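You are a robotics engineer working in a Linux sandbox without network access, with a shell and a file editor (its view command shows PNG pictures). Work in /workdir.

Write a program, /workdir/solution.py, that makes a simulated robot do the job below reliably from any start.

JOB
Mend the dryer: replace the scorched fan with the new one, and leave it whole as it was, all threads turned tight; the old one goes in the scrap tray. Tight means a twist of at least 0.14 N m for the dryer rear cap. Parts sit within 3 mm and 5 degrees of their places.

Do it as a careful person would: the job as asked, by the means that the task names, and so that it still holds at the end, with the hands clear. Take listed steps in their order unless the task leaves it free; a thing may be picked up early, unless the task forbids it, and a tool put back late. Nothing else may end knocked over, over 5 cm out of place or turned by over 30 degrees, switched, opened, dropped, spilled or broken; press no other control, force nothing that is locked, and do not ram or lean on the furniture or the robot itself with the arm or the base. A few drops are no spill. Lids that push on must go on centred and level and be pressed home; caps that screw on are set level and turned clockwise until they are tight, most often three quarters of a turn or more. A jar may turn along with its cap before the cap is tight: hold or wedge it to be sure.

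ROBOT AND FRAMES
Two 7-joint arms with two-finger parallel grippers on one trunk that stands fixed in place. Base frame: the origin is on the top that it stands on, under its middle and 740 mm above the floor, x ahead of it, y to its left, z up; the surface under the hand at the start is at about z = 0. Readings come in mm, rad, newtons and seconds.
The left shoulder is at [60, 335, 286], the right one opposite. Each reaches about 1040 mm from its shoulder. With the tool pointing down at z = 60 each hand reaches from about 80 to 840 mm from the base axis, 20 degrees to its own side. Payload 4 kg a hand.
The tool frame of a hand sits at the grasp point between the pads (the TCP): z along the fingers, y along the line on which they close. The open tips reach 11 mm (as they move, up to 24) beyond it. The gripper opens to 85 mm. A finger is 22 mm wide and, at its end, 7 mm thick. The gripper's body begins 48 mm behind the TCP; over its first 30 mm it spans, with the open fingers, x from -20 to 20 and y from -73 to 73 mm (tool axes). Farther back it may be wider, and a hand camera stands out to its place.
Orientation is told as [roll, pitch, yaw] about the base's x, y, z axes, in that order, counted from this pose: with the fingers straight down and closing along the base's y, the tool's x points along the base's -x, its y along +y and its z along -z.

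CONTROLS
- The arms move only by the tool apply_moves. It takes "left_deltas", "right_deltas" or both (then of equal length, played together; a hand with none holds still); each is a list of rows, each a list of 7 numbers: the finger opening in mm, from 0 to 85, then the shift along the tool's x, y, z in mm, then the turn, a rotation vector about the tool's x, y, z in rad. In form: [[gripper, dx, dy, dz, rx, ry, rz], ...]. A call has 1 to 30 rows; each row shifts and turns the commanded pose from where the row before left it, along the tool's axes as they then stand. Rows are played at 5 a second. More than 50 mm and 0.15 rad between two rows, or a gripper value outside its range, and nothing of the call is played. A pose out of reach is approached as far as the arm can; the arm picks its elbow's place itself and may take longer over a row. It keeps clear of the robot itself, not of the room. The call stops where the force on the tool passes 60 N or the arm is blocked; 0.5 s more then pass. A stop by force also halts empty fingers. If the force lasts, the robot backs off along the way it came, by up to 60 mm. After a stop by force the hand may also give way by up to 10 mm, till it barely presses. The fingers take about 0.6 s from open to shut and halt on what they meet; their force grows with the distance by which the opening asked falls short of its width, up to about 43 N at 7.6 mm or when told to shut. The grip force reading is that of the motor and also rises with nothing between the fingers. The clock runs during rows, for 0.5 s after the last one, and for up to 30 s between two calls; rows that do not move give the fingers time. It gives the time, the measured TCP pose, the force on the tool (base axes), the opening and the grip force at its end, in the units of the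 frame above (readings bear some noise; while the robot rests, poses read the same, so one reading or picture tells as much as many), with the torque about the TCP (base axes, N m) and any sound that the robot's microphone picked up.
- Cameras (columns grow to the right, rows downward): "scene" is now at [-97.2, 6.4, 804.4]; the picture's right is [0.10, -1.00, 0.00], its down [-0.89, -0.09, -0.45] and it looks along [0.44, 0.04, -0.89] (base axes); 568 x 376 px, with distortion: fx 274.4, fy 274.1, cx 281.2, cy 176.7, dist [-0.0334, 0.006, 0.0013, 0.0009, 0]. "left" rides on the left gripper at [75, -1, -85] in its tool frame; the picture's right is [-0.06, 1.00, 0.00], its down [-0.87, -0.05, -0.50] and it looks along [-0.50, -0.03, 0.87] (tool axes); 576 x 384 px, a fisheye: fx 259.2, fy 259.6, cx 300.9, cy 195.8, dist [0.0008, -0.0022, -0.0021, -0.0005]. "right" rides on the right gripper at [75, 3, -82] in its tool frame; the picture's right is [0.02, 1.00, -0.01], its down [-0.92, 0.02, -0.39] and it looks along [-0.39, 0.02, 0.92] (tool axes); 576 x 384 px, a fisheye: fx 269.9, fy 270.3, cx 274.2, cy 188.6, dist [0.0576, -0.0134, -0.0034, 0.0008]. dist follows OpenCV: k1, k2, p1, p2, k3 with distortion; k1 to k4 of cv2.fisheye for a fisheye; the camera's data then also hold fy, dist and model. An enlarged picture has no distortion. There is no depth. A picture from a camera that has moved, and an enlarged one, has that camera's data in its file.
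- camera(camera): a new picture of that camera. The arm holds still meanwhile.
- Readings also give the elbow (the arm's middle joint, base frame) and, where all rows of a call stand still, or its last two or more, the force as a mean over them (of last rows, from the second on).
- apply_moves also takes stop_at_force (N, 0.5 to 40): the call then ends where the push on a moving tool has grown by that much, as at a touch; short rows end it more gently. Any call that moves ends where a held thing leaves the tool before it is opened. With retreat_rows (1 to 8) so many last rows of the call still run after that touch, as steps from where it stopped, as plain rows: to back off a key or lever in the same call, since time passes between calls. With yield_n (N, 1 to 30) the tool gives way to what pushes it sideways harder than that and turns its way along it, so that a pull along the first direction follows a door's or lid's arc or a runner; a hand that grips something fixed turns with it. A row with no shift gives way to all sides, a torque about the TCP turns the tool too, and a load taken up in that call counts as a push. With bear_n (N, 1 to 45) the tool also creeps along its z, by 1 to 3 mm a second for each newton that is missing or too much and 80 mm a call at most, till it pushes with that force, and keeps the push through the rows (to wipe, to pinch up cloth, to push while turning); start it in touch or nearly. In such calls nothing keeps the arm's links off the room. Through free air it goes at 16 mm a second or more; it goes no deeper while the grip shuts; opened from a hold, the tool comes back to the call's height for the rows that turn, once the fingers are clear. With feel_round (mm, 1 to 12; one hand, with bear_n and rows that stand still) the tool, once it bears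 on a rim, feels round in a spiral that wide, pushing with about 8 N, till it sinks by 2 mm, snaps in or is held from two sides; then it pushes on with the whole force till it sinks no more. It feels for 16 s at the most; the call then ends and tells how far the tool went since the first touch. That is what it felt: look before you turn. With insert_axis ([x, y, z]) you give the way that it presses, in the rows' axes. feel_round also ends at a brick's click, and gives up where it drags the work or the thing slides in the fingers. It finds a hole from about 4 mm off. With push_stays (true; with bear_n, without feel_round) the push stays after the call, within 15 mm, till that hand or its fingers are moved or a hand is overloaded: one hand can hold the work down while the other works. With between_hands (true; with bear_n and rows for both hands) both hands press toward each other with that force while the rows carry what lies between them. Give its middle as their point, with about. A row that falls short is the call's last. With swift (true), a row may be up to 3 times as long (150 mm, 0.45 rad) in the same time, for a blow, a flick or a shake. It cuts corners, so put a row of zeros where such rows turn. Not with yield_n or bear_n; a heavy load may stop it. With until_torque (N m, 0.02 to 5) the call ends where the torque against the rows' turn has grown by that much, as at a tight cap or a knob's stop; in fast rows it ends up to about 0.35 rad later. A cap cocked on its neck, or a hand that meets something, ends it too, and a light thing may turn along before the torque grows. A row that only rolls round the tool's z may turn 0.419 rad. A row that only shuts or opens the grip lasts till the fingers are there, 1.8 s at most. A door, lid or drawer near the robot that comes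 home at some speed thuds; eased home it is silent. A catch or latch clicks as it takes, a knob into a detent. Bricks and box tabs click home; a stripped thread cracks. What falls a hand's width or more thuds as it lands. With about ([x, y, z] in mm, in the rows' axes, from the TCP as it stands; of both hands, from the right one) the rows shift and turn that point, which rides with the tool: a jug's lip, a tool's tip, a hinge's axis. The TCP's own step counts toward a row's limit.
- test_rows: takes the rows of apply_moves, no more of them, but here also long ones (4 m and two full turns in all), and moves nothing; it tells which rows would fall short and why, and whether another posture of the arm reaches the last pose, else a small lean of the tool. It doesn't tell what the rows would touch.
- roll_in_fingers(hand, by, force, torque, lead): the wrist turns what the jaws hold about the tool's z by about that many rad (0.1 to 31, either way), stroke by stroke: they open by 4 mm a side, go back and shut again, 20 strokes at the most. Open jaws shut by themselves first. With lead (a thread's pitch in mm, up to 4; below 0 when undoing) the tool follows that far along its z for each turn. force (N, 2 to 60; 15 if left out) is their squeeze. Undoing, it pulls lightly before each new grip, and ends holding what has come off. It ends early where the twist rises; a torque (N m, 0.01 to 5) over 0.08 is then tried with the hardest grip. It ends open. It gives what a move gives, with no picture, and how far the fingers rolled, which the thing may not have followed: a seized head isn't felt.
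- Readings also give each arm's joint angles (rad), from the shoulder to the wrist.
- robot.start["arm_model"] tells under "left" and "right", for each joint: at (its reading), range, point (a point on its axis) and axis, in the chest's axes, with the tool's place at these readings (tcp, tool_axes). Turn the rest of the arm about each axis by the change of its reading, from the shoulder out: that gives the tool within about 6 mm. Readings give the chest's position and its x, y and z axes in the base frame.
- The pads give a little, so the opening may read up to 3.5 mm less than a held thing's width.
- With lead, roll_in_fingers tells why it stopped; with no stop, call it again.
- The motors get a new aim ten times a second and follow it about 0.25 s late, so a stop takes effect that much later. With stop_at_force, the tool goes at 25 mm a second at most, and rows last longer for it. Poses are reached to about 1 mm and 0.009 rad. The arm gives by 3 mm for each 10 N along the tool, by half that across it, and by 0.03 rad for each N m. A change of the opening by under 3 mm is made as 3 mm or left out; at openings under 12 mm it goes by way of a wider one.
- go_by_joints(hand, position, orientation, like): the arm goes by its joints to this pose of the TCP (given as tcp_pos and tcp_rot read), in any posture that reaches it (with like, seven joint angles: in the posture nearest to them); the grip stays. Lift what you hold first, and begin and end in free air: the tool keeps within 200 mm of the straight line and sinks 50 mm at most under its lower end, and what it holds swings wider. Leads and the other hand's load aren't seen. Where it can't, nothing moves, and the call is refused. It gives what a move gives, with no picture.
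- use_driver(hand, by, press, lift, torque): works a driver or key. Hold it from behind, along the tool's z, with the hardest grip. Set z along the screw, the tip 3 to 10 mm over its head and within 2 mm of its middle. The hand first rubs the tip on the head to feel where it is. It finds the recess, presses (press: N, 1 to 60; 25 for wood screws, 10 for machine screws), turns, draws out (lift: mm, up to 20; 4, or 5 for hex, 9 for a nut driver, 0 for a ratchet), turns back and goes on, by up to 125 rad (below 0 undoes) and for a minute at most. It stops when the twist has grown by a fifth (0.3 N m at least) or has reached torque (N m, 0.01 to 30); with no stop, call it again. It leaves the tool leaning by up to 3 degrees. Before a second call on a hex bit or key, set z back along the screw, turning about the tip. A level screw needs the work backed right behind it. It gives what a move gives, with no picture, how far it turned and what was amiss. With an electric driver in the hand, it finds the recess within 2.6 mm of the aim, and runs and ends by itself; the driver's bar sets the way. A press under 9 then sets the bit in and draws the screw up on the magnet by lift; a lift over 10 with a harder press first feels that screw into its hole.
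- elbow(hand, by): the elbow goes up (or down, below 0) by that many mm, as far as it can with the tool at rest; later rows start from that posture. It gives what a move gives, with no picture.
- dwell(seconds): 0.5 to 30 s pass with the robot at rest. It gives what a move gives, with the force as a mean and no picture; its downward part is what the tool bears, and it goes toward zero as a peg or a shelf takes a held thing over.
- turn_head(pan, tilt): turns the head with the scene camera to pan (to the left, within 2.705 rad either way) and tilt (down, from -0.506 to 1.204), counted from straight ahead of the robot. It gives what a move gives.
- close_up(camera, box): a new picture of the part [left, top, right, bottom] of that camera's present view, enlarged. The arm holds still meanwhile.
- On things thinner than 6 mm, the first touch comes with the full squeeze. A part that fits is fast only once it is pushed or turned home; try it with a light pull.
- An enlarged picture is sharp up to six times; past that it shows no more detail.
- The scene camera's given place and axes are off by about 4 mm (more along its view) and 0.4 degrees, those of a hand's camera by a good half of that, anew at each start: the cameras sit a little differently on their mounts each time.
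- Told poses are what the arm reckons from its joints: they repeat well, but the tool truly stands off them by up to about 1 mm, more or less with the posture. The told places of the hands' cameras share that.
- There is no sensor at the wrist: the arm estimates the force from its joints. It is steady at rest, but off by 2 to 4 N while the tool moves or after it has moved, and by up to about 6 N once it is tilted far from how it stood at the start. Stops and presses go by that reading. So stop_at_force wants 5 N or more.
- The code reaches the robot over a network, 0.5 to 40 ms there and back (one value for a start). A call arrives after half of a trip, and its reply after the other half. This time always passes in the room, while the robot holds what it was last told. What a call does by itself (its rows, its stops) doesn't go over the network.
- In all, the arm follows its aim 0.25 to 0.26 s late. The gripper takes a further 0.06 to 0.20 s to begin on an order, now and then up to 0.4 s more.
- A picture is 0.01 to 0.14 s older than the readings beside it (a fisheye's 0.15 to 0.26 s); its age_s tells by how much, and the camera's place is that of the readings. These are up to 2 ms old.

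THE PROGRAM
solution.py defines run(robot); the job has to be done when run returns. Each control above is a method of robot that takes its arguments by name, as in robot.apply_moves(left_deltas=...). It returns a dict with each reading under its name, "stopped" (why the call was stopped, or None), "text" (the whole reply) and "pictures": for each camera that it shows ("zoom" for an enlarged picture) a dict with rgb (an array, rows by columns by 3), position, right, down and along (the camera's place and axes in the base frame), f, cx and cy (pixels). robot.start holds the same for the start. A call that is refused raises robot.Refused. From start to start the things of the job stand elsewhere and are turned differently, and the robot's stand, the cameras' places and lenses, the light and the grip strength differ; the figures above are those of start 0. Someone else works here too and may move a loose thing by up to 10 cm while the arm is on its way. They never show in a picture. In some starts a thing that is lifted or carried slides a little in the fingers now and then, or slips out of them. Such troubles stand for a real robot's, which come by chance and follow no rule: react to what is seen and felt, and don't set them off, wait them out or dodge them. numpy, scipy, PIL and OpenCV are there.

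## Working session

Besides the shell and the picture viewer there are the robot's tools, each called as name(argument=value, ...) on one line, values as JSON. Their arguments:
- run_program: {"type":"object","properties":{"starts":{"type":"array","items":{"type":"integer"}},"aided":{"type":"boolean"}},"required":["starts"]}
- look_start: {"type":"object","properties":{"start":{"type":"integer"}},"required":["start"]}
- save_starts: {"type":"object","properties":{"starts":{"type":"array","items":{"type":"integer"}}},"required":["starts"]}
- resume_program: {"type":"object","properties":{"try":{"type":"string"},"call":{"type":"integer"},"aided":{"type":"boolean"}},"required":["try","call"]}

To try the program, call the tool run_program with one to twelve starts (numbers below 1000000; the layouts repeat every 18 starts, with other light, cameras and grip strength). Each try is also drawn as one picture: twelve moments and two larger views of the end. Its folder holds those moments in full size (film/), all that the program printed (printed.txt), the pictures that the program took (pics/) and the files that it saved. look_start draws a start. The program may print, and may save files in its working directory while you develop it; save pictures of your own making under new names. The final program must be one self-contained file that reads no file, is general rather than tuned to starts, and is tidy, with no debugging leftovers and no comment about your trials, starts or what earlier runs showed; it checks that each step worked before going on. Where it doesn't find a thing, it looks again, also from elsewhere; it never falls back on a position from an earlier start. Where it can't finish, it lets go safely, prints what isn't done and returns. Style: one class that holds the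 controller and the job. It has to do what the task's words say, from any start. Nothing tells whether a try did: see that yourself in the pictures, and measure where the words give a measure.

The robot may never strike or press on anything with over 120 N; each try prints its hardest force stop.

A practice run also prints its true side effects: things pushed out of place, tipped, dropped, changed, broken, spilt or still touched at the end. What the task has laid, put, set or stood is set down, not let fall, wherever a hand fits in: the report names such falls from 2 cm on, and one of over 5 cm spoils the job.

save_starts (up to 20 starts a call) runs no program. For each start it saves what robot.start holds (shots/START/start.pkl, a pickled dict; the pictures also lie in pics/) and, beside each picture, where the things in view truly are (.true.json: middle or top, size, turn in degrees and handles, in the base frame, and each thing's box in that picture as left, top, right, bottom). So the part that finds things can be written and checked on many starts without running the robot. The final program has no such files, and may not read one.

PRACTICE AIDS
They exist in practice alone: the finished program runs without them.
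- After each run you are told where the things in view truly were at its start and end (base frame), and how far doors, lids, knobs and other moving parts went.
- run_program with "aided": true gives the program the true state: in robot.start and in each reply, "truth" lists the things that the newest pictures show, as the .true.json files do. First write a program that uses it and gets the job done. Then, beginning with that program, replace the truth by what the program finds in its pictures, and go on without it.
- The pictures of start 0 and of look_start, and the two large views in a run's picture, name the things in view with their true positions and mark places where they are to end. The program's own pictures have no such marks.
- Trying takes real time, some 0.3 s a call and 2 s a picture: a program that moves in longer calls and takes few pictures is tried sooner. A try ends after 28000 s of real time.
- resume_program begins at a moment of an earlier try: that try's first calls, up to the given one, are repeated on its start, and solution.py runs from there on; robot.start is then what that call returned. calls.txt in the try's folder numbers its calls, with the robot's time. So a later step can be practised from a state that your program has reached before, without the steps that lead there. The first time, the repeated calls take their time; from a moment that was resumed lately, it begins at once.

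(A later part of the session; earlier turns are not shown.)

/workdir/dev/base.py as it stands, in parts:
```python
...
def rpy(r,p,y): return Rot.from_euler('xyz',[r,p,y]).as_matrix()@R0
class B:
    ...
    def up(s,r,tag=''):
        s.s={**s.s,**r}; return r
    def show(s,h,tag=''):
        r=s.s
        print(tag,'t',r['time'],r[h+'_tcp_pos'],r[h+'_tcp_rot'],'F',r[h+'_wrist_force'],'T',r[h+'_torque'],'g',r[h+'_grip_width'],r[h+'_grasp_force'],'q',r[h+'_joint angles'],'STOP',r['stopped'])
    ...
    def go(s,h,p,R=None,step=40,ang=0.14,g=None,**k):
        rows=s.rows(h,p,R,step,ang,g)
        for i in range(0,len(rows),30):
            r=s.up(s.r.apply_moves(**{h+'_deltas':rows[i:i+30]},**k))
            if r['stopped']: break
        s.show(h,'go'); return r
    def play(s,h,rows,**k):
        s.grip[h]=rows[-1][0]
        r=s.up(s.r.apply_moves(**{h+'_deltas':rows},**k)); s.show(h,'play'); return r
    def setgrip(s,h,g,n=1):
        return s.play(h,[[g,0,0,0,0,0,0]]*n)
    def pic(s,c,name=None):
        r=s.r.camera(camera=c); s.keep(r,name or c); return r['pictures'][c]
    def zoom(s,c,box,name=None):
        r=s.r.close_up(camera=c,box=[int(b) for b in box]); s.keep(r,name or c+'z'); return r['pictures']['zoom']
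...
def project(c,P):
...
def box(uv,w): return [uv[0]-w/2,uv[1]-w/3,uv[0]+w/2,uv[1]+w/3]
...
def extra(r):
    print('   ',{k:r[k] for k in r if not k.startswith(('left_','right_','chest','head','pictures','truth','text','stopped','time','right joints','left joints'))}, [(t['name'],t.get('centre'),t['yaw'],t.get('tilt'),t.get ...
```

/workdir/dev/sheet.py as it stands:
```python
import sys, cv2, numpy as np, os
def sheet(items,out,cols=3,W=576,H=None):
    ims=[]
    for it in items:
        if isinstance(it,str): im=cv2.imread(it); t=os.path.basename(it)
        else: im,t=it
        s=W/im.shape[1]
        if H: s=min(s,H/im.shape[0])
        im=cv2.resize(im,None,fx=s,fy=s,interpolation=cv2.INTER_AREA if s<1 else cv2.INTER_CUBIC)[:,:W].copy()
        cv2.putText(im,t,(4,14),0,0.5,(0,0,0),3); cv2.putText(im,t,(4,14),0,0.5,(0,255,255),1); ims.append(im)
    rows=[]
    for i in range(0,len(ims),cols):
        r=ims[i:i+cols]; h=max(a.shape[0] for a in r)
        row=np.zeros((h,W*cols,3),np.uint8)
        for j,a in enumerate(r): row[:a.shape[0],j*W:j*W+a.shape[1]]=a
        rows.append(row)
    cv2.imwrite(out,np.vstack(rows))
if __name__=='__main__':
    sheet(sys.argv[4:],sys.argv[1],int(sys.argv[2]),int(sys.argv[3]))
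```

resume_program(try="005_start0", call=61, aided=true)

```text
start 0: the program ran to its end; ended at 191 s after 31 calls; force stops 0; side effects: mend fan old is still touched; picture: runs/006_start0/film.png
truly, at the start (base frame, mm): new fan middle [89.0, 195.0, 10.0], turned 41.0 degrees; dryer rear cap middle [190.0, 160.0, 169.0], turned -154.0 degrees; scrap tray top [96.0, -143.0, 4.0], turned -101.0 degrees; dryer repair leaflet middle [406.0, 378.0, 131.0], turned -89.0 degrees
truly, at the end (base frame, mm): dryer filter middle [260.0, -150.0, 14.0], turned -97.0 degrees; new fan middle [89.0, 195.0, 10.0], turned 41.0 degrees; dryer rear cap middle [339.0, -61.0, 21.0], turned -94.0 degrees; scorched fan middle [230.0, -132.0, 203.0], turned -98.0 degrees; scrap tray top [96.0, -143.0, 4.0], turned -101.0 degrees; scrap tray middle [96.0, -143.0, 13.0], turned -101.0 degrees; comb nozzle box middle [386.0, -278.0, 37.0], turned 151.0 degrees; dryer repair leaflet middle [406.0, 378.0, 131.0], turned -89.0 degrees; diffuser nozzle box middle [383.0, -425.0, 75.0], turned -63.0 degrees
.0, 29.0]), ('new fan', [89.0, 195.0, 10.0], 41.0, 0, [0.0, 19.0]), ('dryer rear cap', [339.0, -61.0, 21.0], -94.0, 0, [0.0, 42.0]), ('scorched fan', [191.0, 159.0, 182.0], -98.0, 1, [172.0, 192.0])]
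play t 184.5 [190.6, 159.9, 211.4] [0.003, 0.001, 0.002] F [0.1, -0.9, 0.3] T [0.05, 0.06, 0.03] g 13.6 43.1 q [0.878, 0.667, -0.759, 1.417, 0.464, 1.239, 1.464] STOP None
    {} [('dryer filter', [260.0, -150.0, 14.0], -97.0, 0, [0.0, 29.0]), ('new fan', [89.0, 195.0, 10.0], 41.0, 0, [0.0, 19.0]), ('dryer rear cap', [339.0, -61.0, 21.0], -94.0, 0, [0.0, 42.0]), ('scorched fan', [191.0, 159.0, 184.0], -98.0, 1, [174.0, 194.0])]
play t 185.4 [190.7, 160.1, 213.2] [0.003, 0.001, 0.002] F [0.3, -0.8, 0.3] T [0.03, 0.07, 0.04] g 13.6 42.9 q [0.878, 0.665, -0.759, 1.412, 0.463, 1.244, 1.466] STOP None
    {} [('dryer filter', [260.0, -150.0, 14.0], -97.0, 0, [0.0, 29.0]), ('new fan', [89.0, 195.0, 10.0], 41.0, 0, [0.0, 19.0]), ('dryer rear cap', [339.0, -61.0, 21.0], -94.0, 0, [0.0, 42.0]), ('scorched fan', [191.0, 160.0, 186.0], -98.0, 1, [176.0, 196.0])]
go t 186.8 [189.5, 160.4, 250.7] [-0.002, 0.0, 0.001] F [-0.7, -0.4, 0.3] T [-0.05, -0.15, -0.01] g 13.6 42.9 q [0.883, 0.635, -0.775, 1.332, 0.438, 1.349, 1.491] STOP None
    {} [('dryer filter', [260.0, -150.0, 14.0], -97.0, 0, [0.0, 29.0]), ('new fan', [89.0, 195.0, 10.0], 41.0, 0, [0.0, 19.0]), ('dryer rear cap', [339.0, -61.0, 21.0], -94.0, 0, [0.0, 42.0]), ('scorched fan', [190.0, 160.0, 223.0], -98.0, 1, [213.0, 233.0])]
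go t 188.0 [230.4, 159.7, 228.9] [0.003, 0.004, -0.005] F [-1.5, -0.7, 0.8] T [-0.07, -0.28, 0.11] g 13.6 43.2 q [0.819, 0.674, -0.759, 1.339, 0.459, 1.304, 1.55] STOP None
go t 189.0 [264.8, 160.3, 220.1] [-0.003, 0.0, 0.003] F [-0.3, -0.9, 0.2] T [-0.2, 0.01, 0.03] g 13.6 42.9 q [0.784, 0.714, -0.749, 1.293, 0.478, 1.318, 1.618] STOP None
go t 191.4 [229.9, -131.1, 230.0] [0.0, -0.007, -0.004] F [-0.4, -0.7, 1.3] T [-0.03, 0.01, 0.03] g 13.6 43.0 q [-0.07, 0.014, -0.929, 2.122, 0.019, 1.007, 2.271] STOP None
right hand would fall short: row 5, 6 (row 5: joint 4 at its end (1 is at the shoulder); short by 24.0 mm and 0.0 rad; no clear posture reaches the last pose from here; it does with the tool turned by [-0.262, 0.0, 0.0] rad about the base axes)
right hand would fall short: row 6 (row 6: joint 4 at its end (1 is at the shoulder); short by 20.0 mm and 0.0 rad; no clear posture reaches the last pose from here; it does with the tool turned by [-0.262, 0.0, 0.0] rad about the base axes)
```

```bash
cd /workdir && cat runs/006_start0/printed.txt | sed "s/('dryer filter.*('scorched/(/" | cut -c1-220 | head -20; cat runs/006_start0/calls.txt | tail -5; python3 dev/sheet.py v/a.png 3 576 $(ls runs/006_start0/pics/*.png | grep -E "zoom"| tail -n 7 )
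```

```text
go t 173.2 [189.1, 159.6, 214.5] [-0.003, -0.003, 0.001] F [-0.3, -1.4, 1.2] T [0.22, 0.1, -0.05] g 26.0 0.2 q [0.888, 0.665, -0.756, 1.405, 0.466, 1.257, 1.461] STOP None
go t 174.2 [190.2, 160.2, 195.1] [0.003, 0.001, 0.002] F [-0.2, -1.3, 1.8] T [0.0, 0.02, 0.16] g 26.0 0.0 q [0.881, 0.682, -0.75, 1.445, 0.478, 1.199, 1.452] STOP None
play t 175.4 [190.1, 160.3, 195.4] [0.003, 0.001, 0.002] F [0.0, -0.4, 1.8] T [-0.02, 0.05, 0.16] g 13.6 42.1 q [0.881, 0.682, -0.75, 1.445, 0.478, 1.199, 1.452] STOP None
    {} [( fan', [190.0, 160.0, 168.0], -97.0, 0, [158.0, 178.0])]
play t 176.4 [190.1, 160.3, 195.4] [0.003, 0.001, 0.002] F [-0.1, 0.1, -3.1] T [0.02, 0.02, 0.17] g 13.6 43.0 q [0.881, 0.682, -0.75, 1.443, 0.478, 1.199, 1.454] STOP None
    {} [( fan', [190.0, 160.0, 168.0], -97.0, 0, [158.0, 178.0])]
play t 177.3 [190.1, 160.3, 195.4] [0.003, 0.001, 0.002] F [0.1, 0.7, -9.1] T [0.04, 0.05, 0.16] g 13.6 43.3 q [0.88, 0.682, -0.75, 1.443, 0.476, 1.199, 1.454] STOP None
    {} [( fan', [190.0, 160.0, 168.0], -97.0, 0, [158.0, 178.0])]
play t 178.3 [190.1, 160.3, 195.4] [0.003, 0.001, 0.002] F [0.0, 1.0, -15.0] T [0.06, 0.03, 0.16] g 13.6 43.0 q [0.88, 0.682, -0.75, 1.443, 0.476, 1.199, 1.454] STOP None
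    {} [( fan', [190.0, 160.0, 168.0], -97.0, 0, [158.0, 178.0])]
play t 180.0 [190.2, 159.8, 202.4] [0.005, 0.001, 0.002] F [-0.7, 0.8, 0.3] T [0.12, 0.15, 0.21] g 13.6 43.1 q [0.878, 0.674, -0.756, 1.436, 0.471, 1.213, 1.457] STOP None
    {'heard': 'pop'} [( fan', [190.0, 159.0, 175.0], -98.0, 1, [165.0, 185.0])]
play t 181.7 [190.8, 160.1, 205.1] [0.003, 0.001, 0.002] F [-0.4, -0.3, 0.3] T [-0.01, 0.13, 0.14] g 13.6 42.9 q [0.878, 0.672, -0.756, 1.428, 0.469, 1.223, 1.461] STOP None
    {} [( fan', [191.0, 160.0, 178.0], -98.0, 1, [167.0, 188.0])]
play t 182.6 [190.5, 160.0, 207.7] [0.003, 0.001, 0.002] F [0.2, -0.5, 0.2] T [-0.01, 0.15, 0.04] g 13.6 43.0 q [0.878, 0.67, -0.757, 1.422, 0.468, 1.23, 1.463] STOP None
    {} [( fan', [191.0, 160.0, 180.0], -98.0, 1, [170.0, 190.0])]
play t 183.6 [190.6, 160.1, 209.3] [0.003, 0.001, 0.002] F [0.3, -0.8, 0.3] T [0.01, 0.15, 0.04] g 13.6 42.9 q [0.878, 0.668, -0.757, 1.421, 0.466, 1.234, 1.463] STOP None
    {} [( fan', [191.0, 159.0, 182.0], -98.0, 1, [172.0, 192.0])]
play t 184.5 [190.6, 159.9, 211.4] [0.003, 0.001, 0.002] F [0.1, -0.9, 0.3] T [0.05, 0.06, 0.03] g 13.6 43.1 q [0.878, 0.667, -0.759, 1.417, 0.464, 1.239, 1.464] STOP None
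    {} [( fan', [191.0, 159.0, 184.0], -98.0, 1, [174.0, 194.0])]
88 189.0 s close_up
89 189.1 s close_up
90 191.4 s apply_moves
91 191.4 s test_rows
92 191.5 s test_rows
```

View /workdir/v/a.png

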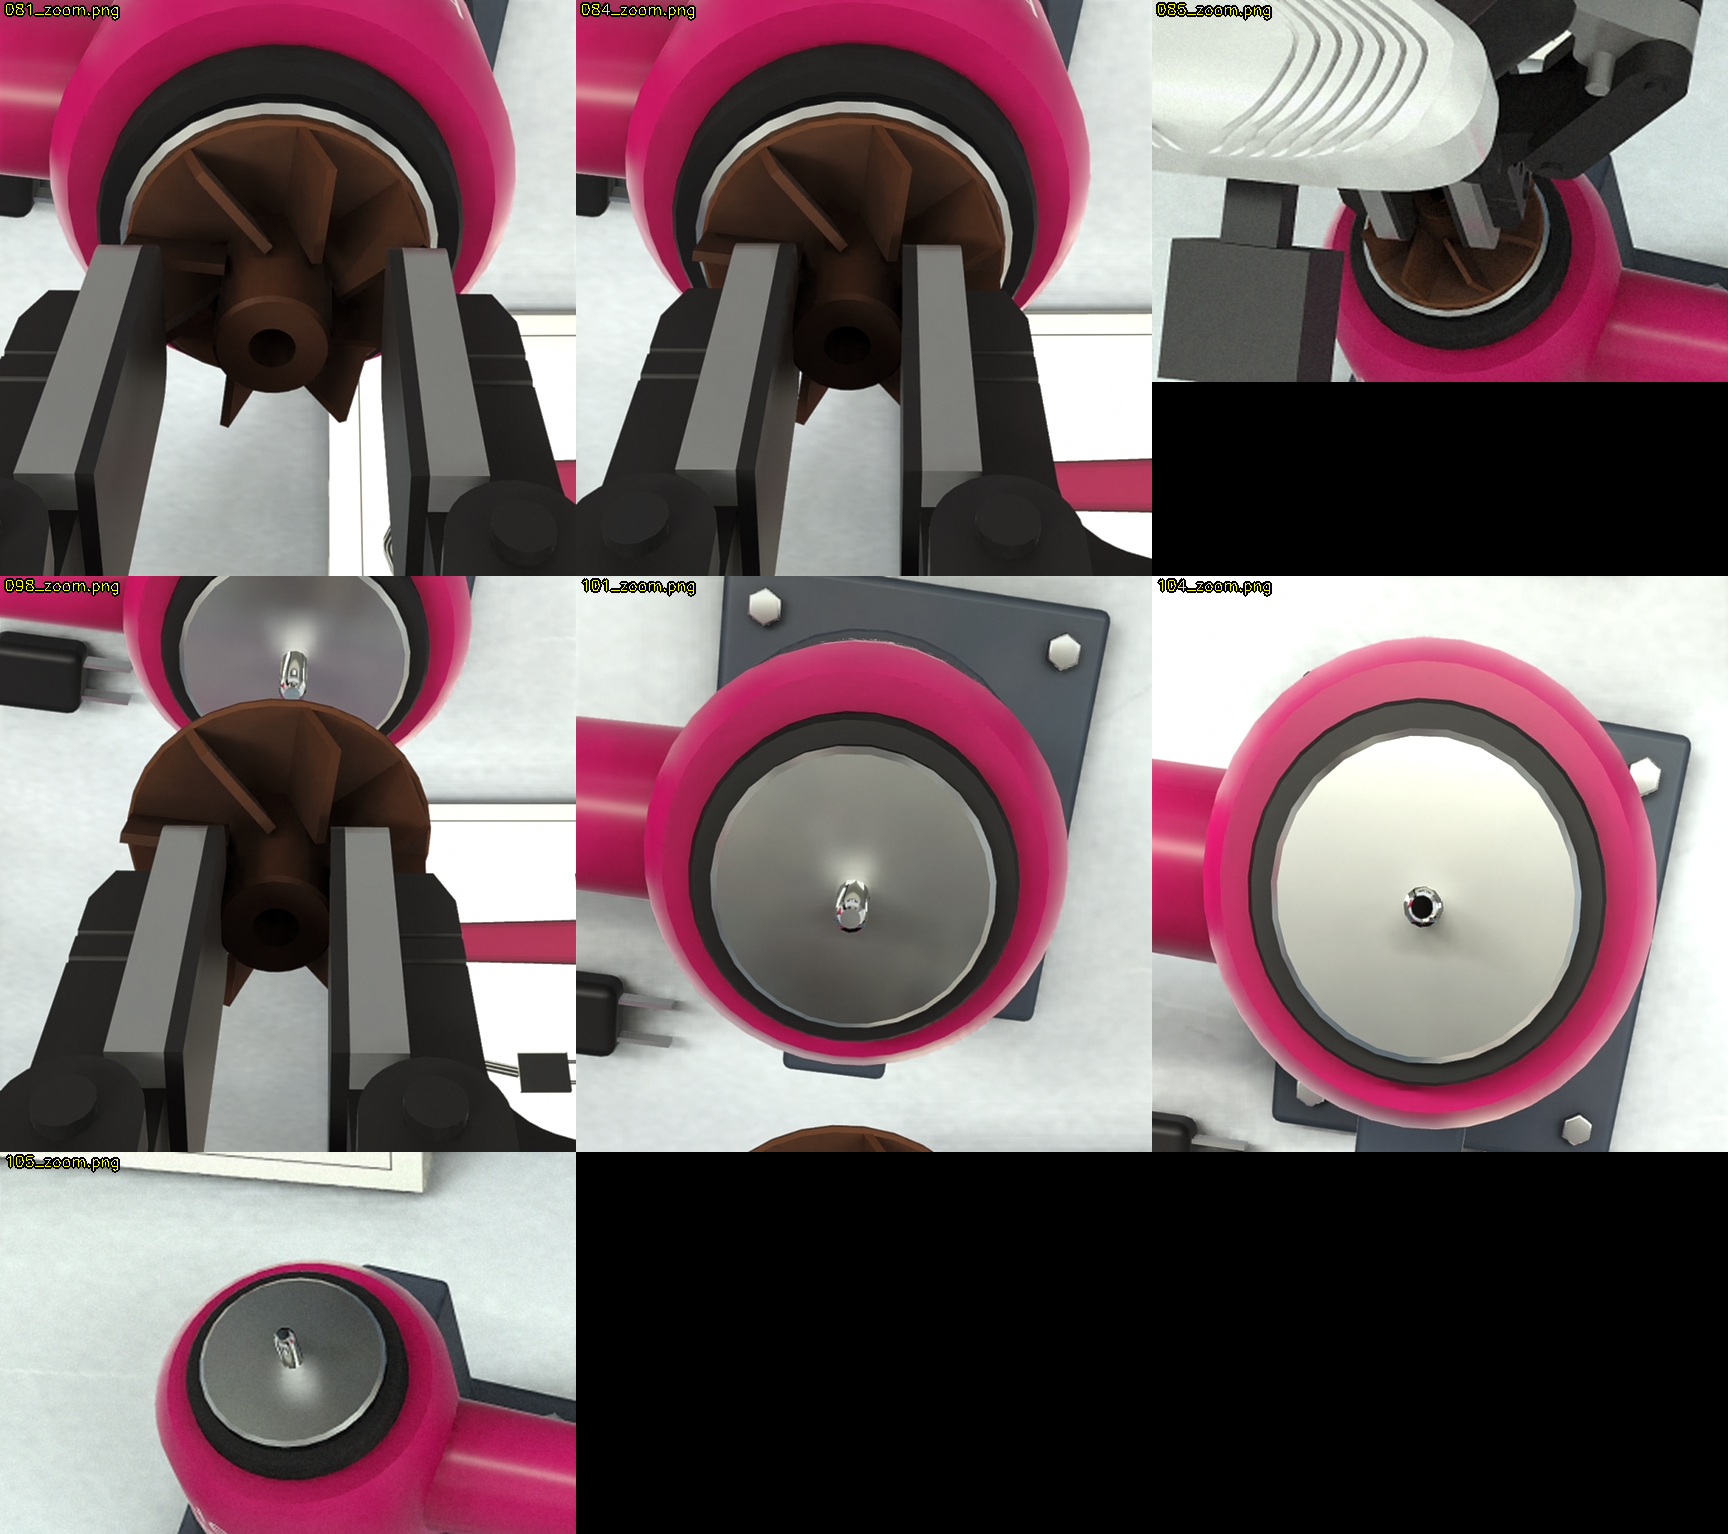

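```bash
cd /workdir && cat > dev/p6.py <<'EOF'
def run(robot):
    b=B(robot); h='right'; b.grip[h]=0
    R=rpy(0,0,0); sc=b.pic('scene')
    Rt=rpy(-0.2,0,0)
    b.go(h,[102,-120,120],Rt)
    b.go(h,[102,-120,60],Rt,step=20)
    r=b.go(h,[102,-120,30],Rt,step=2,stop_at_force=6); extra(r)
    p=b.pic(h)
    r=b.setgrip(h,26); extra(r)
    b.go(h,[102,-120,120],Rt); p=b.pic(h); extra(b.last)
    b.go(h,[200,-80,250],R)
    b.go(h,[89,195,250],rpy(0,0,0))
    b.go(h,[89,195,70],rpy(0,0,0),step=25)
    p=b.pic(h); b.zoom(h,box(project(p,[89,195,15])[0],140)); b.pic('scene')
    b.go(h,[89,195,36],rpy(0,0,0),step=5,stop_at_force=8)
    p=b.pic(h); b.zoom(h,box(project(p,[89,195,15])[0],140))
    r=b.setgrip(h,0); extra(r)
    b.go(h,[89,195,250],rpy(0,0,0))
    b.go(h,[190,160,250],R)
    b.go(h,[190,160,214],R,step=8)
    p=b.pic(h); b.zoom(h,box(project(p,[190,160,190])[0],140)); extra(b.last)
    for i in range(14):
        r=b.play(h,[[0,0,0,1,0,0,0]]*2); extra(r)
        if r['right_wrist_force'][2]>35: break
    p=b.pic(h); b.zoom(h,box(project(p,[190,160,172])[0],140)); extra(b.last)
EOF
cat dev/base.py dev/p6.py > solution.py
```

```text
(no output)
```

resume_program(try="006_start0", call=90, aided=true)

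```text
start 0: the program ran to its end; ended at 228 s after 39 calls; force stops 0; side effects: mend fan is still touched; picture: runs/007_start0/film.png
truly, at the start (base frame, mm): new fan middle [89.0, 195.0, 10.0], turned 41.0 degrees; dryer rear cap middle [190.0, 160.0, 169.0], turned -154.0 degrees; scrap tray top [96.0, -143.0, 4.0], turned -101.0 degrees; dryer repair leaflet middle [406.0, 378.0, 131.0], turned -89.0 degrees
truly, at the end (base frame, mm): dryer filter middle [260.0, -150.0, 14.0], turned -97.0 degrees; new fan middle [190.0, 160.0, 169.0], turned 40.0 degrees; dryer rear cap middle [339.0, -61.0, 21.0], turned -94.0 degrees; scorched fan middle [102.0, -128.0, 13.0], turned -99.0 degrees; scrap tray top [96.0, -143.0, 4.0], turned -101.0 degrees; dryer repair leaflet middle [406.0, 378.0, 131.0], turned -89.0 degrees; scrap tray middle [96.0, -143.0, 13.0], turned -101.0 degrees
 t 223.9 [190.4, 160.3, 196.1] [0.005, -0.003, -0.004] F [2.4, -0.8, 4.2] T [-0.16, -0.1, -0.02] g 13.6 42.8 q [0.904, 0.667, -0.705, 1.447, 0.449, 1.189, 1.47] STOP None
    {} [('dryer filter', [260.0, -150.0, 14.0], -97.0, 0, [0.0, 29.0]), ('new fan', [190.0, 160.0, 169.0], 40.0, 0, [159.0, 179.0]), ('dryer rear cap', [339.0, -61.0, 21.0], -94.0, 0, [0.0, 42.0]), ('scorched fan', [102.0, -128.0, 13.0], -99.0, 0, [4.0, 23.0])]
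play t 224.9 [190.4, 160.4, 196.1] [0.005, -0.003, -0.004] F [2.2, -1.3, 6.1] T [-0.19, -0.09, -0.02] g 13.6 43.0 q [0.904, 0.667, -0.705, 1.447, 0.449, 1.187, 1.47] STOP None
    {} [('dryer filter', [260.0, -150.0, 14.0], -97.0, 0, [0.0, 29.0]), ('new fan', [190.0, 160.0, 169.0], 40.0, 0, [159.0, 179.0]), ('dryer rear cap', [339.0, -61.0, 21.0], -94.0, 0, [0.0, 42.0]), ('scorched fan', [102.0, -128.0, 13.0], -99.0, 0, [4.0, 23.0])]
play t 225.8 [190.4, 160.4, 196.0] [0.005, -0.003, -0.004] F [2.1, -2.4, 9.7] T [-0.22, -0.08, -0.03] g 13.6 43.1 q [0.904, 0.667, -0.705, 1.447, 0.45, 1.187, 1.468] STOP None
    {} [('dryer filter', [260.0, -150.0, 14.0], -97.0, 0, [0.0, 29.0]), ('new fan', [190.0, 160.0, 169.0], 40.0, 0, [159.0, 179.0]), ('dryer rear cap', [339.0, -61.0, 21.0], -94.0, 0, [0.0, 42.0]), ('scorched fan', [102.0, -128.0, 13.0], -99.0, 0, [4.0, 23.0])]
play t 226.7 [190.5, 160.5, 196.0] [0.007, -0.004, -0.003] F [2.1, -3.2, 13.2] T [-0.25, -0.06, -0.03] g 13.6 42.9 q [0.904, 0.665, -0.705, 1.447, 0.45, 1.185, 1.468] STOP None
    {} [('dryer filter', [260.0, -150.0, 14.0], -97.0, 0, [0.0, 29.0]), ('new fan', [190.0, 160.0, 169.0], 40.0, 0, [159.0, 179.0]), ('dryer rear cap', [339.0, -61.0, 21.0], -94.0, 0, [0.0, 42.0]), ('scorched fan', [102.0, -128.0, 13.0], -99.0, 0, [4.0, 23.0])]
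play t 227.7 [190.5, 160.6, 195.9] [0.005, -0.005, -0.003] F [1.8, -4.5, 16.9] T [-0.3, -0.08, -0.03] g 13.6 42.8 q [0.906, 0.665, -0.705, 1.447, 0.452, 1.187, 1.468] STOP None
    {} [('dryer filter', [260.0, -150.0, 14.0], -97.0, 0, [0.0, 29.0]), ('new fan', [190.0, 160.0, 169.0], 40.0, 0, [159.0, 179.0]), ('dryer rear cap', [339.0, -61.0, 21.0], -94.0, 0, [0.0, 42.0]), ('scorched fan', [102.0, -128.0, 13.0], -99.0, 0, [4.0, 23.0])]
    {'3.86 times; it has an f, cx and cy of its own': ''} [('dryer filter', [260.0, -150.0, 14.0], -97.0, 0, [0.0, 29.0]), ('new fan', [190.0, 160.0, 169.0], 40.0, 0, [159.0, 179.0]), ('dryer rear cap', [339.0, -61.0, 21.0], -94.0, 0, [0.0, 42.0]), ('scorched fan', [102.0, -128.0, 13.0], -99.0, 0, [4.0, 23.0])]
```

```bash
cd /workdir && cat runs/007_start0/printed.txt | sed "s/('dryer filter[^)]*)//; s/('dryer rear[^)]*)//" | cut -c1-200 | head -44; cat runs/007_start0/calls.txt | tail -22; python3 dev/sheet.py v/a.png 4 450 $(ls runs/007_start0/pics/*.png | tail -n 11 )
```

```text
go t 193.1 [101.8, -120.4, 120.5] [-0.197, 0.005, 0.007] F [-0.2, -0.5, 0.6] T [0.09, -0.02, 0.04] g 13.6 43.5 q [0.831, 0.354, -0.717, 2.309, 0.332, 0.791, 1.349] STOP None
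go t 194.5 [101.7, -119.5, 60.1] [-0.203, -0.002, -0.002] F [-0.8, -1.5, -0.3] T [0.13, -0.11, 0.1] g 13.6 42.8 q [0.993, 0.531, -0.557, 2.377, 0.534, 0.579, 1.136] STOP None
go t 197.2 [102.0, -119.8, 43.7] [-0.203, -0.002, -0.002] F [-1.3, -0.4, 0.1] T [-0.1, -0.26, 0.1] g 13.6 43.3 q [1.037, 0.576, -0.503, 2.391, 0.592, 0.52, 1.086] STOP stopped in row 11 (right hand): 
    {} [, ('new fan', [89.0, 195.0, 10.0], 41.0, 0, [0.0, 19.0]), , ('scorched fan', [102.0, -126.0, 17.0], -99.0, 12, [3.0, 32.0])]
play t 198.4 [102.0, -119.8, 43.7] [-0.204, -0.002, -0.002] F [-1.1, -0.3, -0.2] T [-0.11, -0.26, 0.11] g 26.4 0.2 q [1.037, 0.576, -0.503, 2.391, 0.592, 0.52, 1.086] STOP None
    {} [, ('new fan', [89.0, 195.0, 10.0], 41.0, 0, [0.0, 19.0]), , ('scorched fan', [102.0, -128.0, 13.0], -99.0, 0, [4.0, 23.0])]
go t 199.3 [102.0, -120.9, 119.9] [-0.196, 0.002, 0.002] F [-0.6, 0.2, -0.1] T [-0.18, 0.02, -0.05] g 26.4 0.0 q [0.815, 0.358, -0.738, 2.314, 0.344, 0.789, 1.326] STOP None
    {'taken': ''} [, ('new fan', [89.0, 195.0, 10.0], 41.0, 0, [0.0, 19.0]), , ('scorched fan', [102.0, -128.0, 13.0], -99.0, 0, [4.0, 23.0])]
go t 200.9 [201.0, -79.7, 250.6] [-0.002, 0.004, -0.005] F [-0.7, -0.9, 0.2] T [0.15, -0.05, -0.02] g 26.4 0.1 q [0.316, 0.059, -0.763, 2.012, 0.044, 1.091, 2.039] STOP None
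go t 203.2 [87.9, 195.0, 248.7] [0.0, -0.004, 0.004] F [0.2, -0.5, 0.3] T [0.01, -0.04, -0.05] g 26.4 0.2 q [1.138, 0.663, -0.723, 1.265, 0.435, 1.367, 1.306] STOP None
go t 205.3 [88.5, 194.4, 70.5] [0.002, -0.004, 0.004] F [-1.0, -1.3, 0.6] T [0.12, -0.08, 0.03] g 26.4 0.1 q [1.175, 0.859, -0.602, 1.522, 0.565, 0.937, 1.19] STOP None
go t 207.3 [89.5, 195.6, 36.2] [0.0, 0.002, -0.002] F [0.3, -0.1, 0.6] T [-0.19, 0.13, 0.18] g 26.4 0.0 q [1.185, 0.915, -0.572, 1.538, 0.593, 0.869, 1.169] STOP None
play t 208.6 [89.5, 195.7, 36.6] [0.002, 0.002, -0.002] F [0.3, 0.0, 1.0] T [-0.18, 0.13, 0.17] g 13.6 42.5 q [1.185, 0.913, -0.572, 1.538, 0.595, 0.869, 1.168] STOP None
    {} [, ('new fan', [89.0, 195.0, 10.0], 40.0, 0, [0.0, 19.0]), , ('scorched fan', [102.0, -128.0, 13.0], -99.0, 0, [4.0, 23.0])]
go t 211.1 [89.3, 195.3, 249.5] [-0.005, 0.002, -0.002] F [-0.4, -1.9, 0.2] T [0.18, 0.04, 0.04] g 13.6 42.8 q [1.138, 0.665, -0.714, 1.255, 0.422, 1.375, 1.314] STOP None
go t 212.9 [189.8, 160.8, 250.1] [-0.002, -0.002, -0.003] F [0.0, 0.5, 0.0] T [-0.18, 0.11, -0.01] g 13.6 42.7 q [0.906, 0.623, -0.728, 1.333, 0.41, 1.339, 1.506] STOP None
go t 214.5 [190.1, 160.2, 214.1] [0.004, 0.0, -0.002] F [-0.1, -0.3, 0.5] T [-0.1, -0.07, 0.1] g 13.6 42.4 q [0.901, 0.649, -0.716, 1.414, 0.433, 1.236, 1.484] STOP None
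    {'3.86 times; it has an f, cx and cy of its own': ''} [, ('new fan', [189.0, 160.0, 187.0], 40.0, 0, [177.0, 197.0]), , ('scorched fan', [102.0, -128.0, 13.0], -99.0, 0, [4.0, 23.0])]
play t 215.5 [190.0, 160.5, 212.3] [0.005, 0.0, -0.002] F [-0.4, -0.4, 0.2] T [-0.13, -0.08, 0.08] g 13.6 42.6 q [0.901, 0.651, -0.714, 1.417, 0.435, 1.23, 1.482] STOP None
    {} [, ('new fan', [189.0, 160.0, 185.0], 40.0, 0, [175.0, 195.0]), , ('scorched fan', [102.0, -128.0, 13.0], -99.0, 0, [4.0, 23.0])]
play t 216.4 [190.0, 160.5, 210.0] [0.005, 0.0, -0.002] F [-0.5, 0.0, 0.4] T [-0.19, -0.09, 0.01] g 13.6 43.0 q [0.902, 0.653, -0.714, 1.421, 0.436, 1.225, 1.48] STOP None
    {} [, ('new fan', [189.0, 160.0, 183.0], 40.0, 0, [173.0, 193.0]), , ('scorched fan', [102.0, -128.0, 13.0], -99.0, 0, [4.0, 23.0])]
play t 217.4 [189.7, 159.4, 208.2] [0.005, 0.0, -0.002] F [-1.0, 0.1, 0.6] T [-0.17, -0.09, -0.07] g 13.6 43.0 q [0.901, 0.653, -0.714, 1.428, 0.438, 1.218, 1.48] STOP None
    {} [, ('new fan', [189.0, 159.0, 181.0], 40.0, 0, [171.0, 191.0]), , ('scorched fan', [102.0, -128.0, 13.0], -99.0, 0, [4.0, 23.0])]
play t 218.3 [190.0, 159.7, 206.2] [0.005, 0.0, -0.002] F [-0.7, 0.8, 0.4] T [-0.23, -0.09, 0.0] g 13.6 42.4 q [0.901, 0.656, -0.712, 1.429, 0.44, 1.213, 1.477] STOP None
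    {} [, ('new fan', [189.0, 159.0, 179.0], 40.0, 0, [169.0, 189.0]), , ('scorched fan', [102.0, -128.0, 13.0], -99.0, 0, [4.0, 23.0])]
play t 219.2 [190.5, 159.8, 205.5] [0.005, -0.002, -0.002] F [0.2, 0.8, 1.2] T [-0.21, -0.12, 0.0] g 13.6 42.7 q [0.901, 0.656, -0.71, 1.431, 0.44, 1.211, 1.477] STOP None
    {} [, ('new fan', [190.0, 159.0, 178.0], 40.0, 0, [168.0, 188.0]), , ('scorched fan', [102.0, -128.0, 13.0], -99.0, 0, [4.0, 23.0])]
play t 220.2 [190.4, 159.9, 202.2] [0.005, -0.003, -0.004] F [1.7, 0.5, 0.6] T [-0.14, -0.21, 0.01] g 13.6 42.7 q [0.902, 0.66, -0.709, 1.436, 0.445, 1.203, 1.473] STOP None
    {} [, ('new fan', [190.0, 160.0, 175.0], 40.0, 0, [165.0, 185.0]), , ('scorched fan', [102.0, -128.0, 13.0], -99.0, 0, [4.0, 23.0])]
play t 221.1 [190.5, 160.2, 200.9] [0.005, -0.003, -0.004] F [2.0, 0.3, 0.8] T [-0.1, -0.28, 0.01] g 13.6 42.2 q [0.904, 0.66, -0.707, 1.438, 0.445, 1.199, 1.471] STOP None
    {} [, ('new fan', [190.0, 160.0, 174.0], 40.0, 0, [164.0, 184.0]), , ('scorched fan', [102.0, -128.0, 13.0], -99.0, 0, [4.0, 23.0])]
play t 222.1 [190.4, 160.0, 199.0] [0.005, -0.003, -0.004] F [2.2, -0.1, 0.7] T [-0.12, -0.18, 0.03] g 13.6 42.8 q [0.904, 0.663, -0.707, 1.443, 0.447, 1.194, 1.47] STOP None
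    {} [, ('new fan', [190.0, 160.0, 172.0], 40.0, 0, [162.0, 182.0]), , ('scorched fan', [102.0, -128.0, 13.0], -99.0, 0, [4.0, 23.0])]
play t 223.0 [190.4, 160.3, 196.3] [0.005, -0.003, -0.004] F [2.5, 0.2, 0.8] T [-0.11, -0.14, -0.02] g 13.6 43.0 q [0.904, 0.665, -0.705, 1.447, 0.45, 1.187, 1.468] STOP None
    {} [, ('new fan', [190.0, 160.0, 169.0], 40.0, 0, [159.0, 179.0]), , ('scorched fan', [102.0, -128.0, 13.0], -99.0, 0, [4.0, 23.0])]
play t 223.9 [190.4, 160.3, 196.1] [0.005, -0.003, -0.004] F [2.4, -0.8, 4.2] T [-0.16, -0.1, -0.02] g 13.6 42.8 q [0.904, 0.667, -0.705, 1.447, 0.449, 1.189, 1.47] STOP None
    {} [, ('new fan', [190.0, 160.0, 169.0], 40.0, 0, [159.0, 179.0]), , ('scorched fan', [102.0, -128.0, 13.0], -99.0, 0, [4.0, 23.0])]
play t 224.9 [190.4, 160.4, 196.1] [0.005, -0.003, -0.004] F [2.2, -1.3, 6.1] T [-0.19, -0.09, -0.02] g 13.6 43.0 q [0.904, 0.667, -0.705, 1.447, 0.449, 1.187, 1.47] STOP None
    {} [, ('new fan', [190.0, 160.0, 169.0], 40.0, 0, [159.0, 179.0]), , ('scorched fan', [102.0, -128.0, 13.0], -99.0, 0, [4.0, 23.0])]
play t 225.8 [190.4, 160.4, 196.0] [0.005, -0.003, -0.004] F [2.1, -2.4, 9.7] T [-0.22, -0.08, -0.03] g 13.6 43.1 q [0.904, 0.667, -0.705, 1.447, 0.45, 1.187, 1.468] STOP None
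    {} [, ('new fan', [190.0, 160.0, 169.0], 40.0, 0, [159.0, 179.0]), , ('scorched fan', [102.0, -128.0, 13.0], -99.0, 0, [4.0, 23.0])]
play t 226.7 [190.5, 160.5, 196.0] [0.007, -0.004, -0.003] F [2.1, -3.2, 13.2] T [-0.25, -0.06, -0.03] g 13.6 42.9 q [0.904, 0.665, -0.705, 1.447, 0.45, 1.185, 1.468] STOP None
    {} [, ('new fan', [190.0, 160.0, 169.0], 40.0, 0, [159.0, 179.0]), , ('scorched fan', [102.0, -128.0, 13.0], -99.0, 0, [4.0, 23.0])]
108 208.6 s apply_moves
109 211.1 s apply_moves
110 212.9 s apply_moves
111 214.5 s apply_moves
112 214.5 s camera
113 214.6 s close_up
114 215.5 s apply_moves
115 216.4 s apply_moves
116 217.4 s apply_moves
117 218.3 s apply_moves
118 219.2 s apply_moves
119 220.2 s apply_moves
120 221.1 s apply_moves
121 222.1 s apply_moves
122 223.0 s apply_moves
123 223.9 s apply_moves
124 224.9 s apply_moves
125 225.8 s apply_moves
126 226.7 s apply_moves
127 227.7 s apply_moves
128 227.7 s camera
129 227.7 s close_up
```

View /workdir/v/a.png

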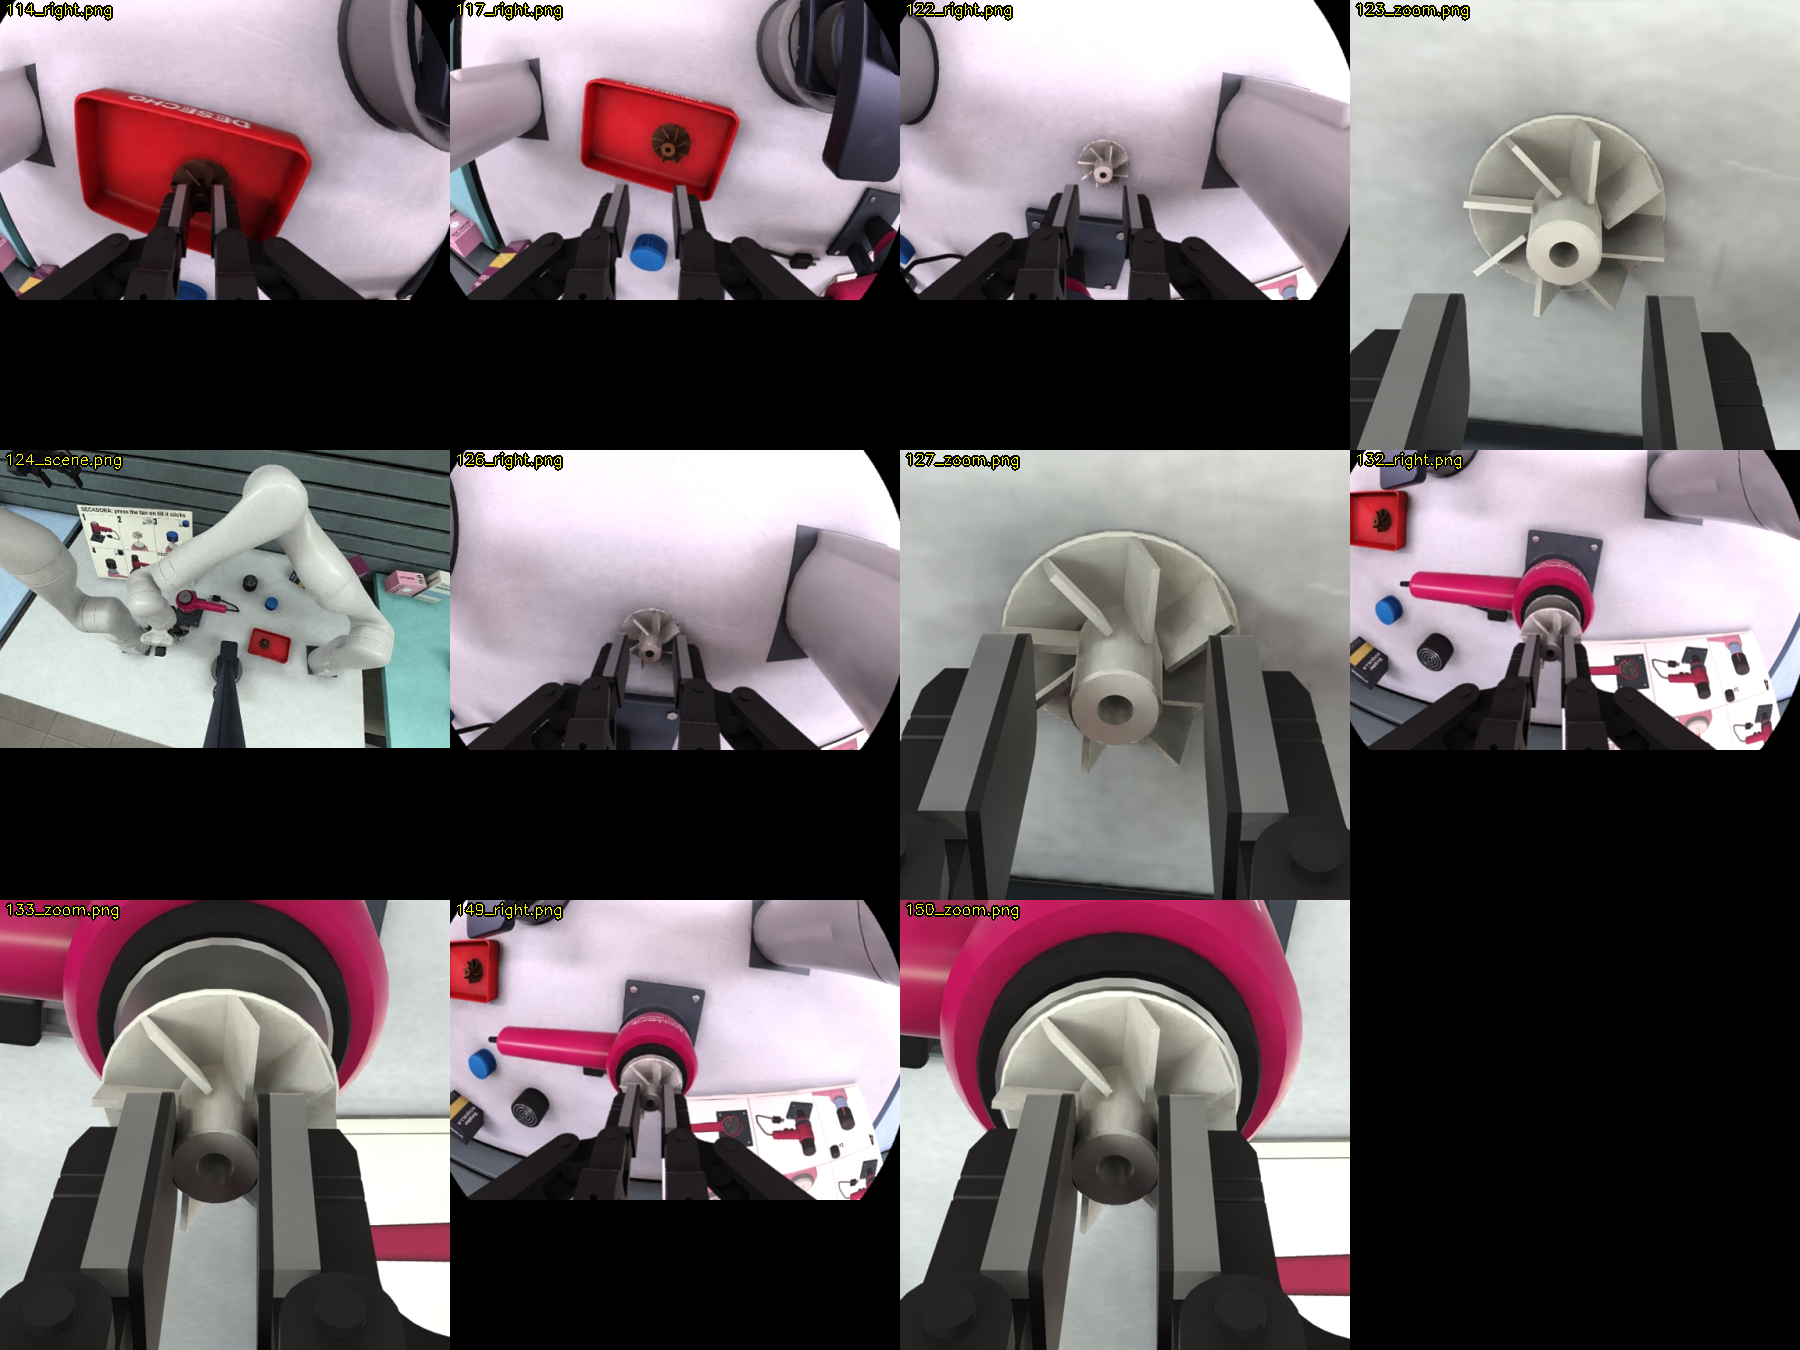

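```bash
cd /workdir && cat > dev/p7.py <<'EOF'
def run(robot):
    b=B(robot); h='right'; b.grip[h]=0
    R=rpy(0,0,0)
    for i in range(10):
        r=b.play(h,[[0,0,0,0.5,0,0,0]]*2); extra(r)
        if r['right_wrist_force'][2]>45 or 'heard' in r: break
    r=b.play(h,[[0,0,0,-2,0,0,0]]*3); extra(r)
    b.setgrip(h,30)
    b.go(h,[190,160,240],R); b.pic(h)
    b.go(h,[260,-150,240],R,g=70)
    b.go(h,[260,-150,50],R)
    b.go(h,[260,-150,28],R,step=5)
    b.setgrip(h,44,2)
    b.go(h,[260,-150,240],R)
    b.go(h,[190,160,240],R)
    b.go(h,[190,160,212],R,step=8); b.pic(h)
    r=b.go(h,[190,160,190],R,step=3,stop_at_force=6); extra(r)
    for i in range(14):
        r=b.play(h,[[44,0,0,0.75,0,0,0]]*2); extra(r)
        if r['right_wrist_force'][2]>20 or 'heard' in r: break
    r=b.play(h,[[44,0,0,-2,0,0,0]]*2); extra(r)
    b.setgrip(h,70)
    b.go(h,[190,160,240],R); b.pic(h)
    b.go(h,[339,-61,240],R,g=80)
    b.go(h,[339,-61,60],R)
    b.go(h,[339,-61,32],R,step=5)
    b.setgrip(h,45,2)
    b.go(h,[339,-61,250],R)
    b.go(h,[190,160,250],R)
    b.go(h,[190,160,225],R,step=8); b.pic(h)
    r=b.go(h,[190,160,180],R,step=3,stop_at_force=6); extra(r)
    r=b.play(h,[[45,0,0,0,0,0,0]]*5,bear_n=6); extra(r)
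    for i in range(5):
        r=b.play(h,[[45,0,0,0,0,0,0.2]]*4,bear_n=6,until_torque=0.4); extra(r)
    b.setgrip(h,70)
    r=b.up(robot.roll_in_fingers(hand='right',by=20,force=30,lead=2,torque=0.3)); b.show('right','roll'); extra(r)
    b.pic(h)
EOF
cat dev/base.py dev/p7.py > solution.py
```

```text
(no output)
```

resume_program(try="007_start0", call=127, aided=true)

```text
start 0: the program ran to its end; ended at 356 s after 52 calls; force stops 0; side effects: the hand isn't clear of mend fan; picture: runs/008_start0/film.png
truly, at the start (base frame, mm): new fan middle [89.0, 195.0, 10.0], turned 41.0 degrees; dryer rear cap middle [190.0, 160.0, 169.0], turned -154.0 degrees; scrap tray top [96.0, -143.0, 4.0], turned -101.0 degrees; dryer repair leaflet middle [406.0, 378.0, 131.0], turned -89.0 degrees
truly, at the end (base frame, mm): dryer filter middle [190.0, 160.0, 169.0], turned -98.0 degrees; new fan middle [190.0, 160.0, 168.0], turned 40.0 degrees; dryer rear cap middle [190.0, 160.0, 168.0], turned -25.0 degrees; scorched fan middle [102.0, -128.0, 13.0], turned -99.0 degrees; scrap tray top [96.0, -143.0, 4.0], turned -101.0 degrees; dryer repair leaflet middle [406.0, 378.0, 131.0], turned -89.0 degrees; scrap tray middle [96.0, -143.0, 13.0], turned -101.0 degrees
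4.0]), ('scorched fan', [102.0, -128.0, 13.0], -99.0, 0, [4.0, 23.0])]
play t 288.8 [190.3, 160.9, 184.1] [-0.004, 0.002, -1.596] F [0.1, 4.1, 4.0] T [-0.19, 0.14, 0.13] g 57.2 42.9 q [1.089, 0.607, -0.361, 1.466, 0.223, 1.107, 0.056] STOP None
    {} [('dryer filter', [190.0, 160.0, 169.0], -98.0, 0, [154.0, 183.0]), ('new fan', [190.0, 160.0, 168.0], 40.0, 0, [158.0, 178.0]), ('dryer rear cap', [190.0, 160.0, 173.0], 174.0, 0, [152.0, 194.0]), ('scorched fan', [102.0, -128.0, 13.0], -99.0, 0, [4.0, 23.0])]
play t 290.6 [190.8, 160.6, 183.8] [-0.004, 0.002, -2.402] F [0.3, -0.3, 4.8] T [0.29, -0.06, 0.02] g 57.2 42.8 q [1.21, 0.583, -0.157, 1.477, 0.096, 1.087, -0.646] STOP None
    {} [('dryer filter', [190.0, 160.0, 169.0], -98.0, 0, [154.0, 183.0]), ('new fan', [190.0, 160.0, 168.0], 40.0, 0, [158.0, 178.0]), ('dryer rear cap', [190.0, 160.0, 173.0], 127.0, 0, [152.0, 194.0]), ('scorched fan', [102.0, -128.0, 13.0], -99.0, 0, [4.0, 23.0])]
play t 292.3 [191.0, 159.9, 183.7] [-0.005, 0.002, 3.089] F [-0.1, 1.0, 5.7] T [-0.21, -0.18, 0.04] g 57.2 42.6 q [1.333, 0.571, 0.042, 1.487, -0.024, 1.079, -1.339] STOP None
    {} [('dryer filter', [190.0, 160.0, 169.0], -98.0, 0, [154.0, 183.0]), ('new fan', [190.0, 160.0, 168.0], 40.0, 0, [158.0, 178.0]), ('dryer rear cap', [190.0, 160.0, 172.0], 82.0, 0, [151.0, 193.0]), ('scorched fan', [102.0, -128.0, 13.0], -99.0, 0, [4.0, 23.0])]
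play t 294.1 [190.6, 159.5, 183.3] [-0.005, 0.002, 2.288] F [0.1, -0.7, 5.8] T [0.02, 0.03, 0.03] g 57.2 42.6 q [1.459, 0.574, 0.243, 1.494, -0.143, 1.087, -2.042] STOP None
    {} [('dryer filter', [190.0, 160.0, 169.0], -98.0, 0, [154.0, 183.0]), ('new fan', [190.0, 160.0, 168.0], 40.0, 0, [158.0, 178.0]), ('dryer rear cap', [190.0, 160.0, 172.0], 36.0, 0, [151.0, 193.0]), ('scorched fan', [102.0, -128.0, 13.0], -99.0, 0, [4.0, 23.0])]
play t 295.4 [190.7, 159.4, 183.2] [-0.005, 0.002, 2.283] F [-0.8, -0.8, 0.5] T [0.1, -0.05, 0.02] g 70.0 0.1 q [1.461, 0.574, 0.243, 1.494, -0.145, 1.087, -2.047] STOP None
roll t 356.3 [189.8, 159.9, 179.6] [0.003, -0.009, 1.234] F [-0.7, 0.2, -0.4] T [-0.11, -0.01, 0.14] g 71.2 0.1 q [1.581, 0.593, 0.447, 1.51, -0.281, 1.093, -2.981] STOP None
    {'fingers rolled': 13.614, 'strokes': 5} [('dryer filter', [190.0, 160.0, 169.0], -98.0, 0, [154.0, 183.0]), ('new fan', [190.0, 160.0, 168.0], 40.0, 0, [158.0, 178.0]), ('dryer rear cap', [190.0, 160.0, 168.0], -25.0, 0, [147.0, 189.0]), ('scorched fan', [102.0, -128.0, 13.0], -99.0, 0, [4.0, 23.0])]
```

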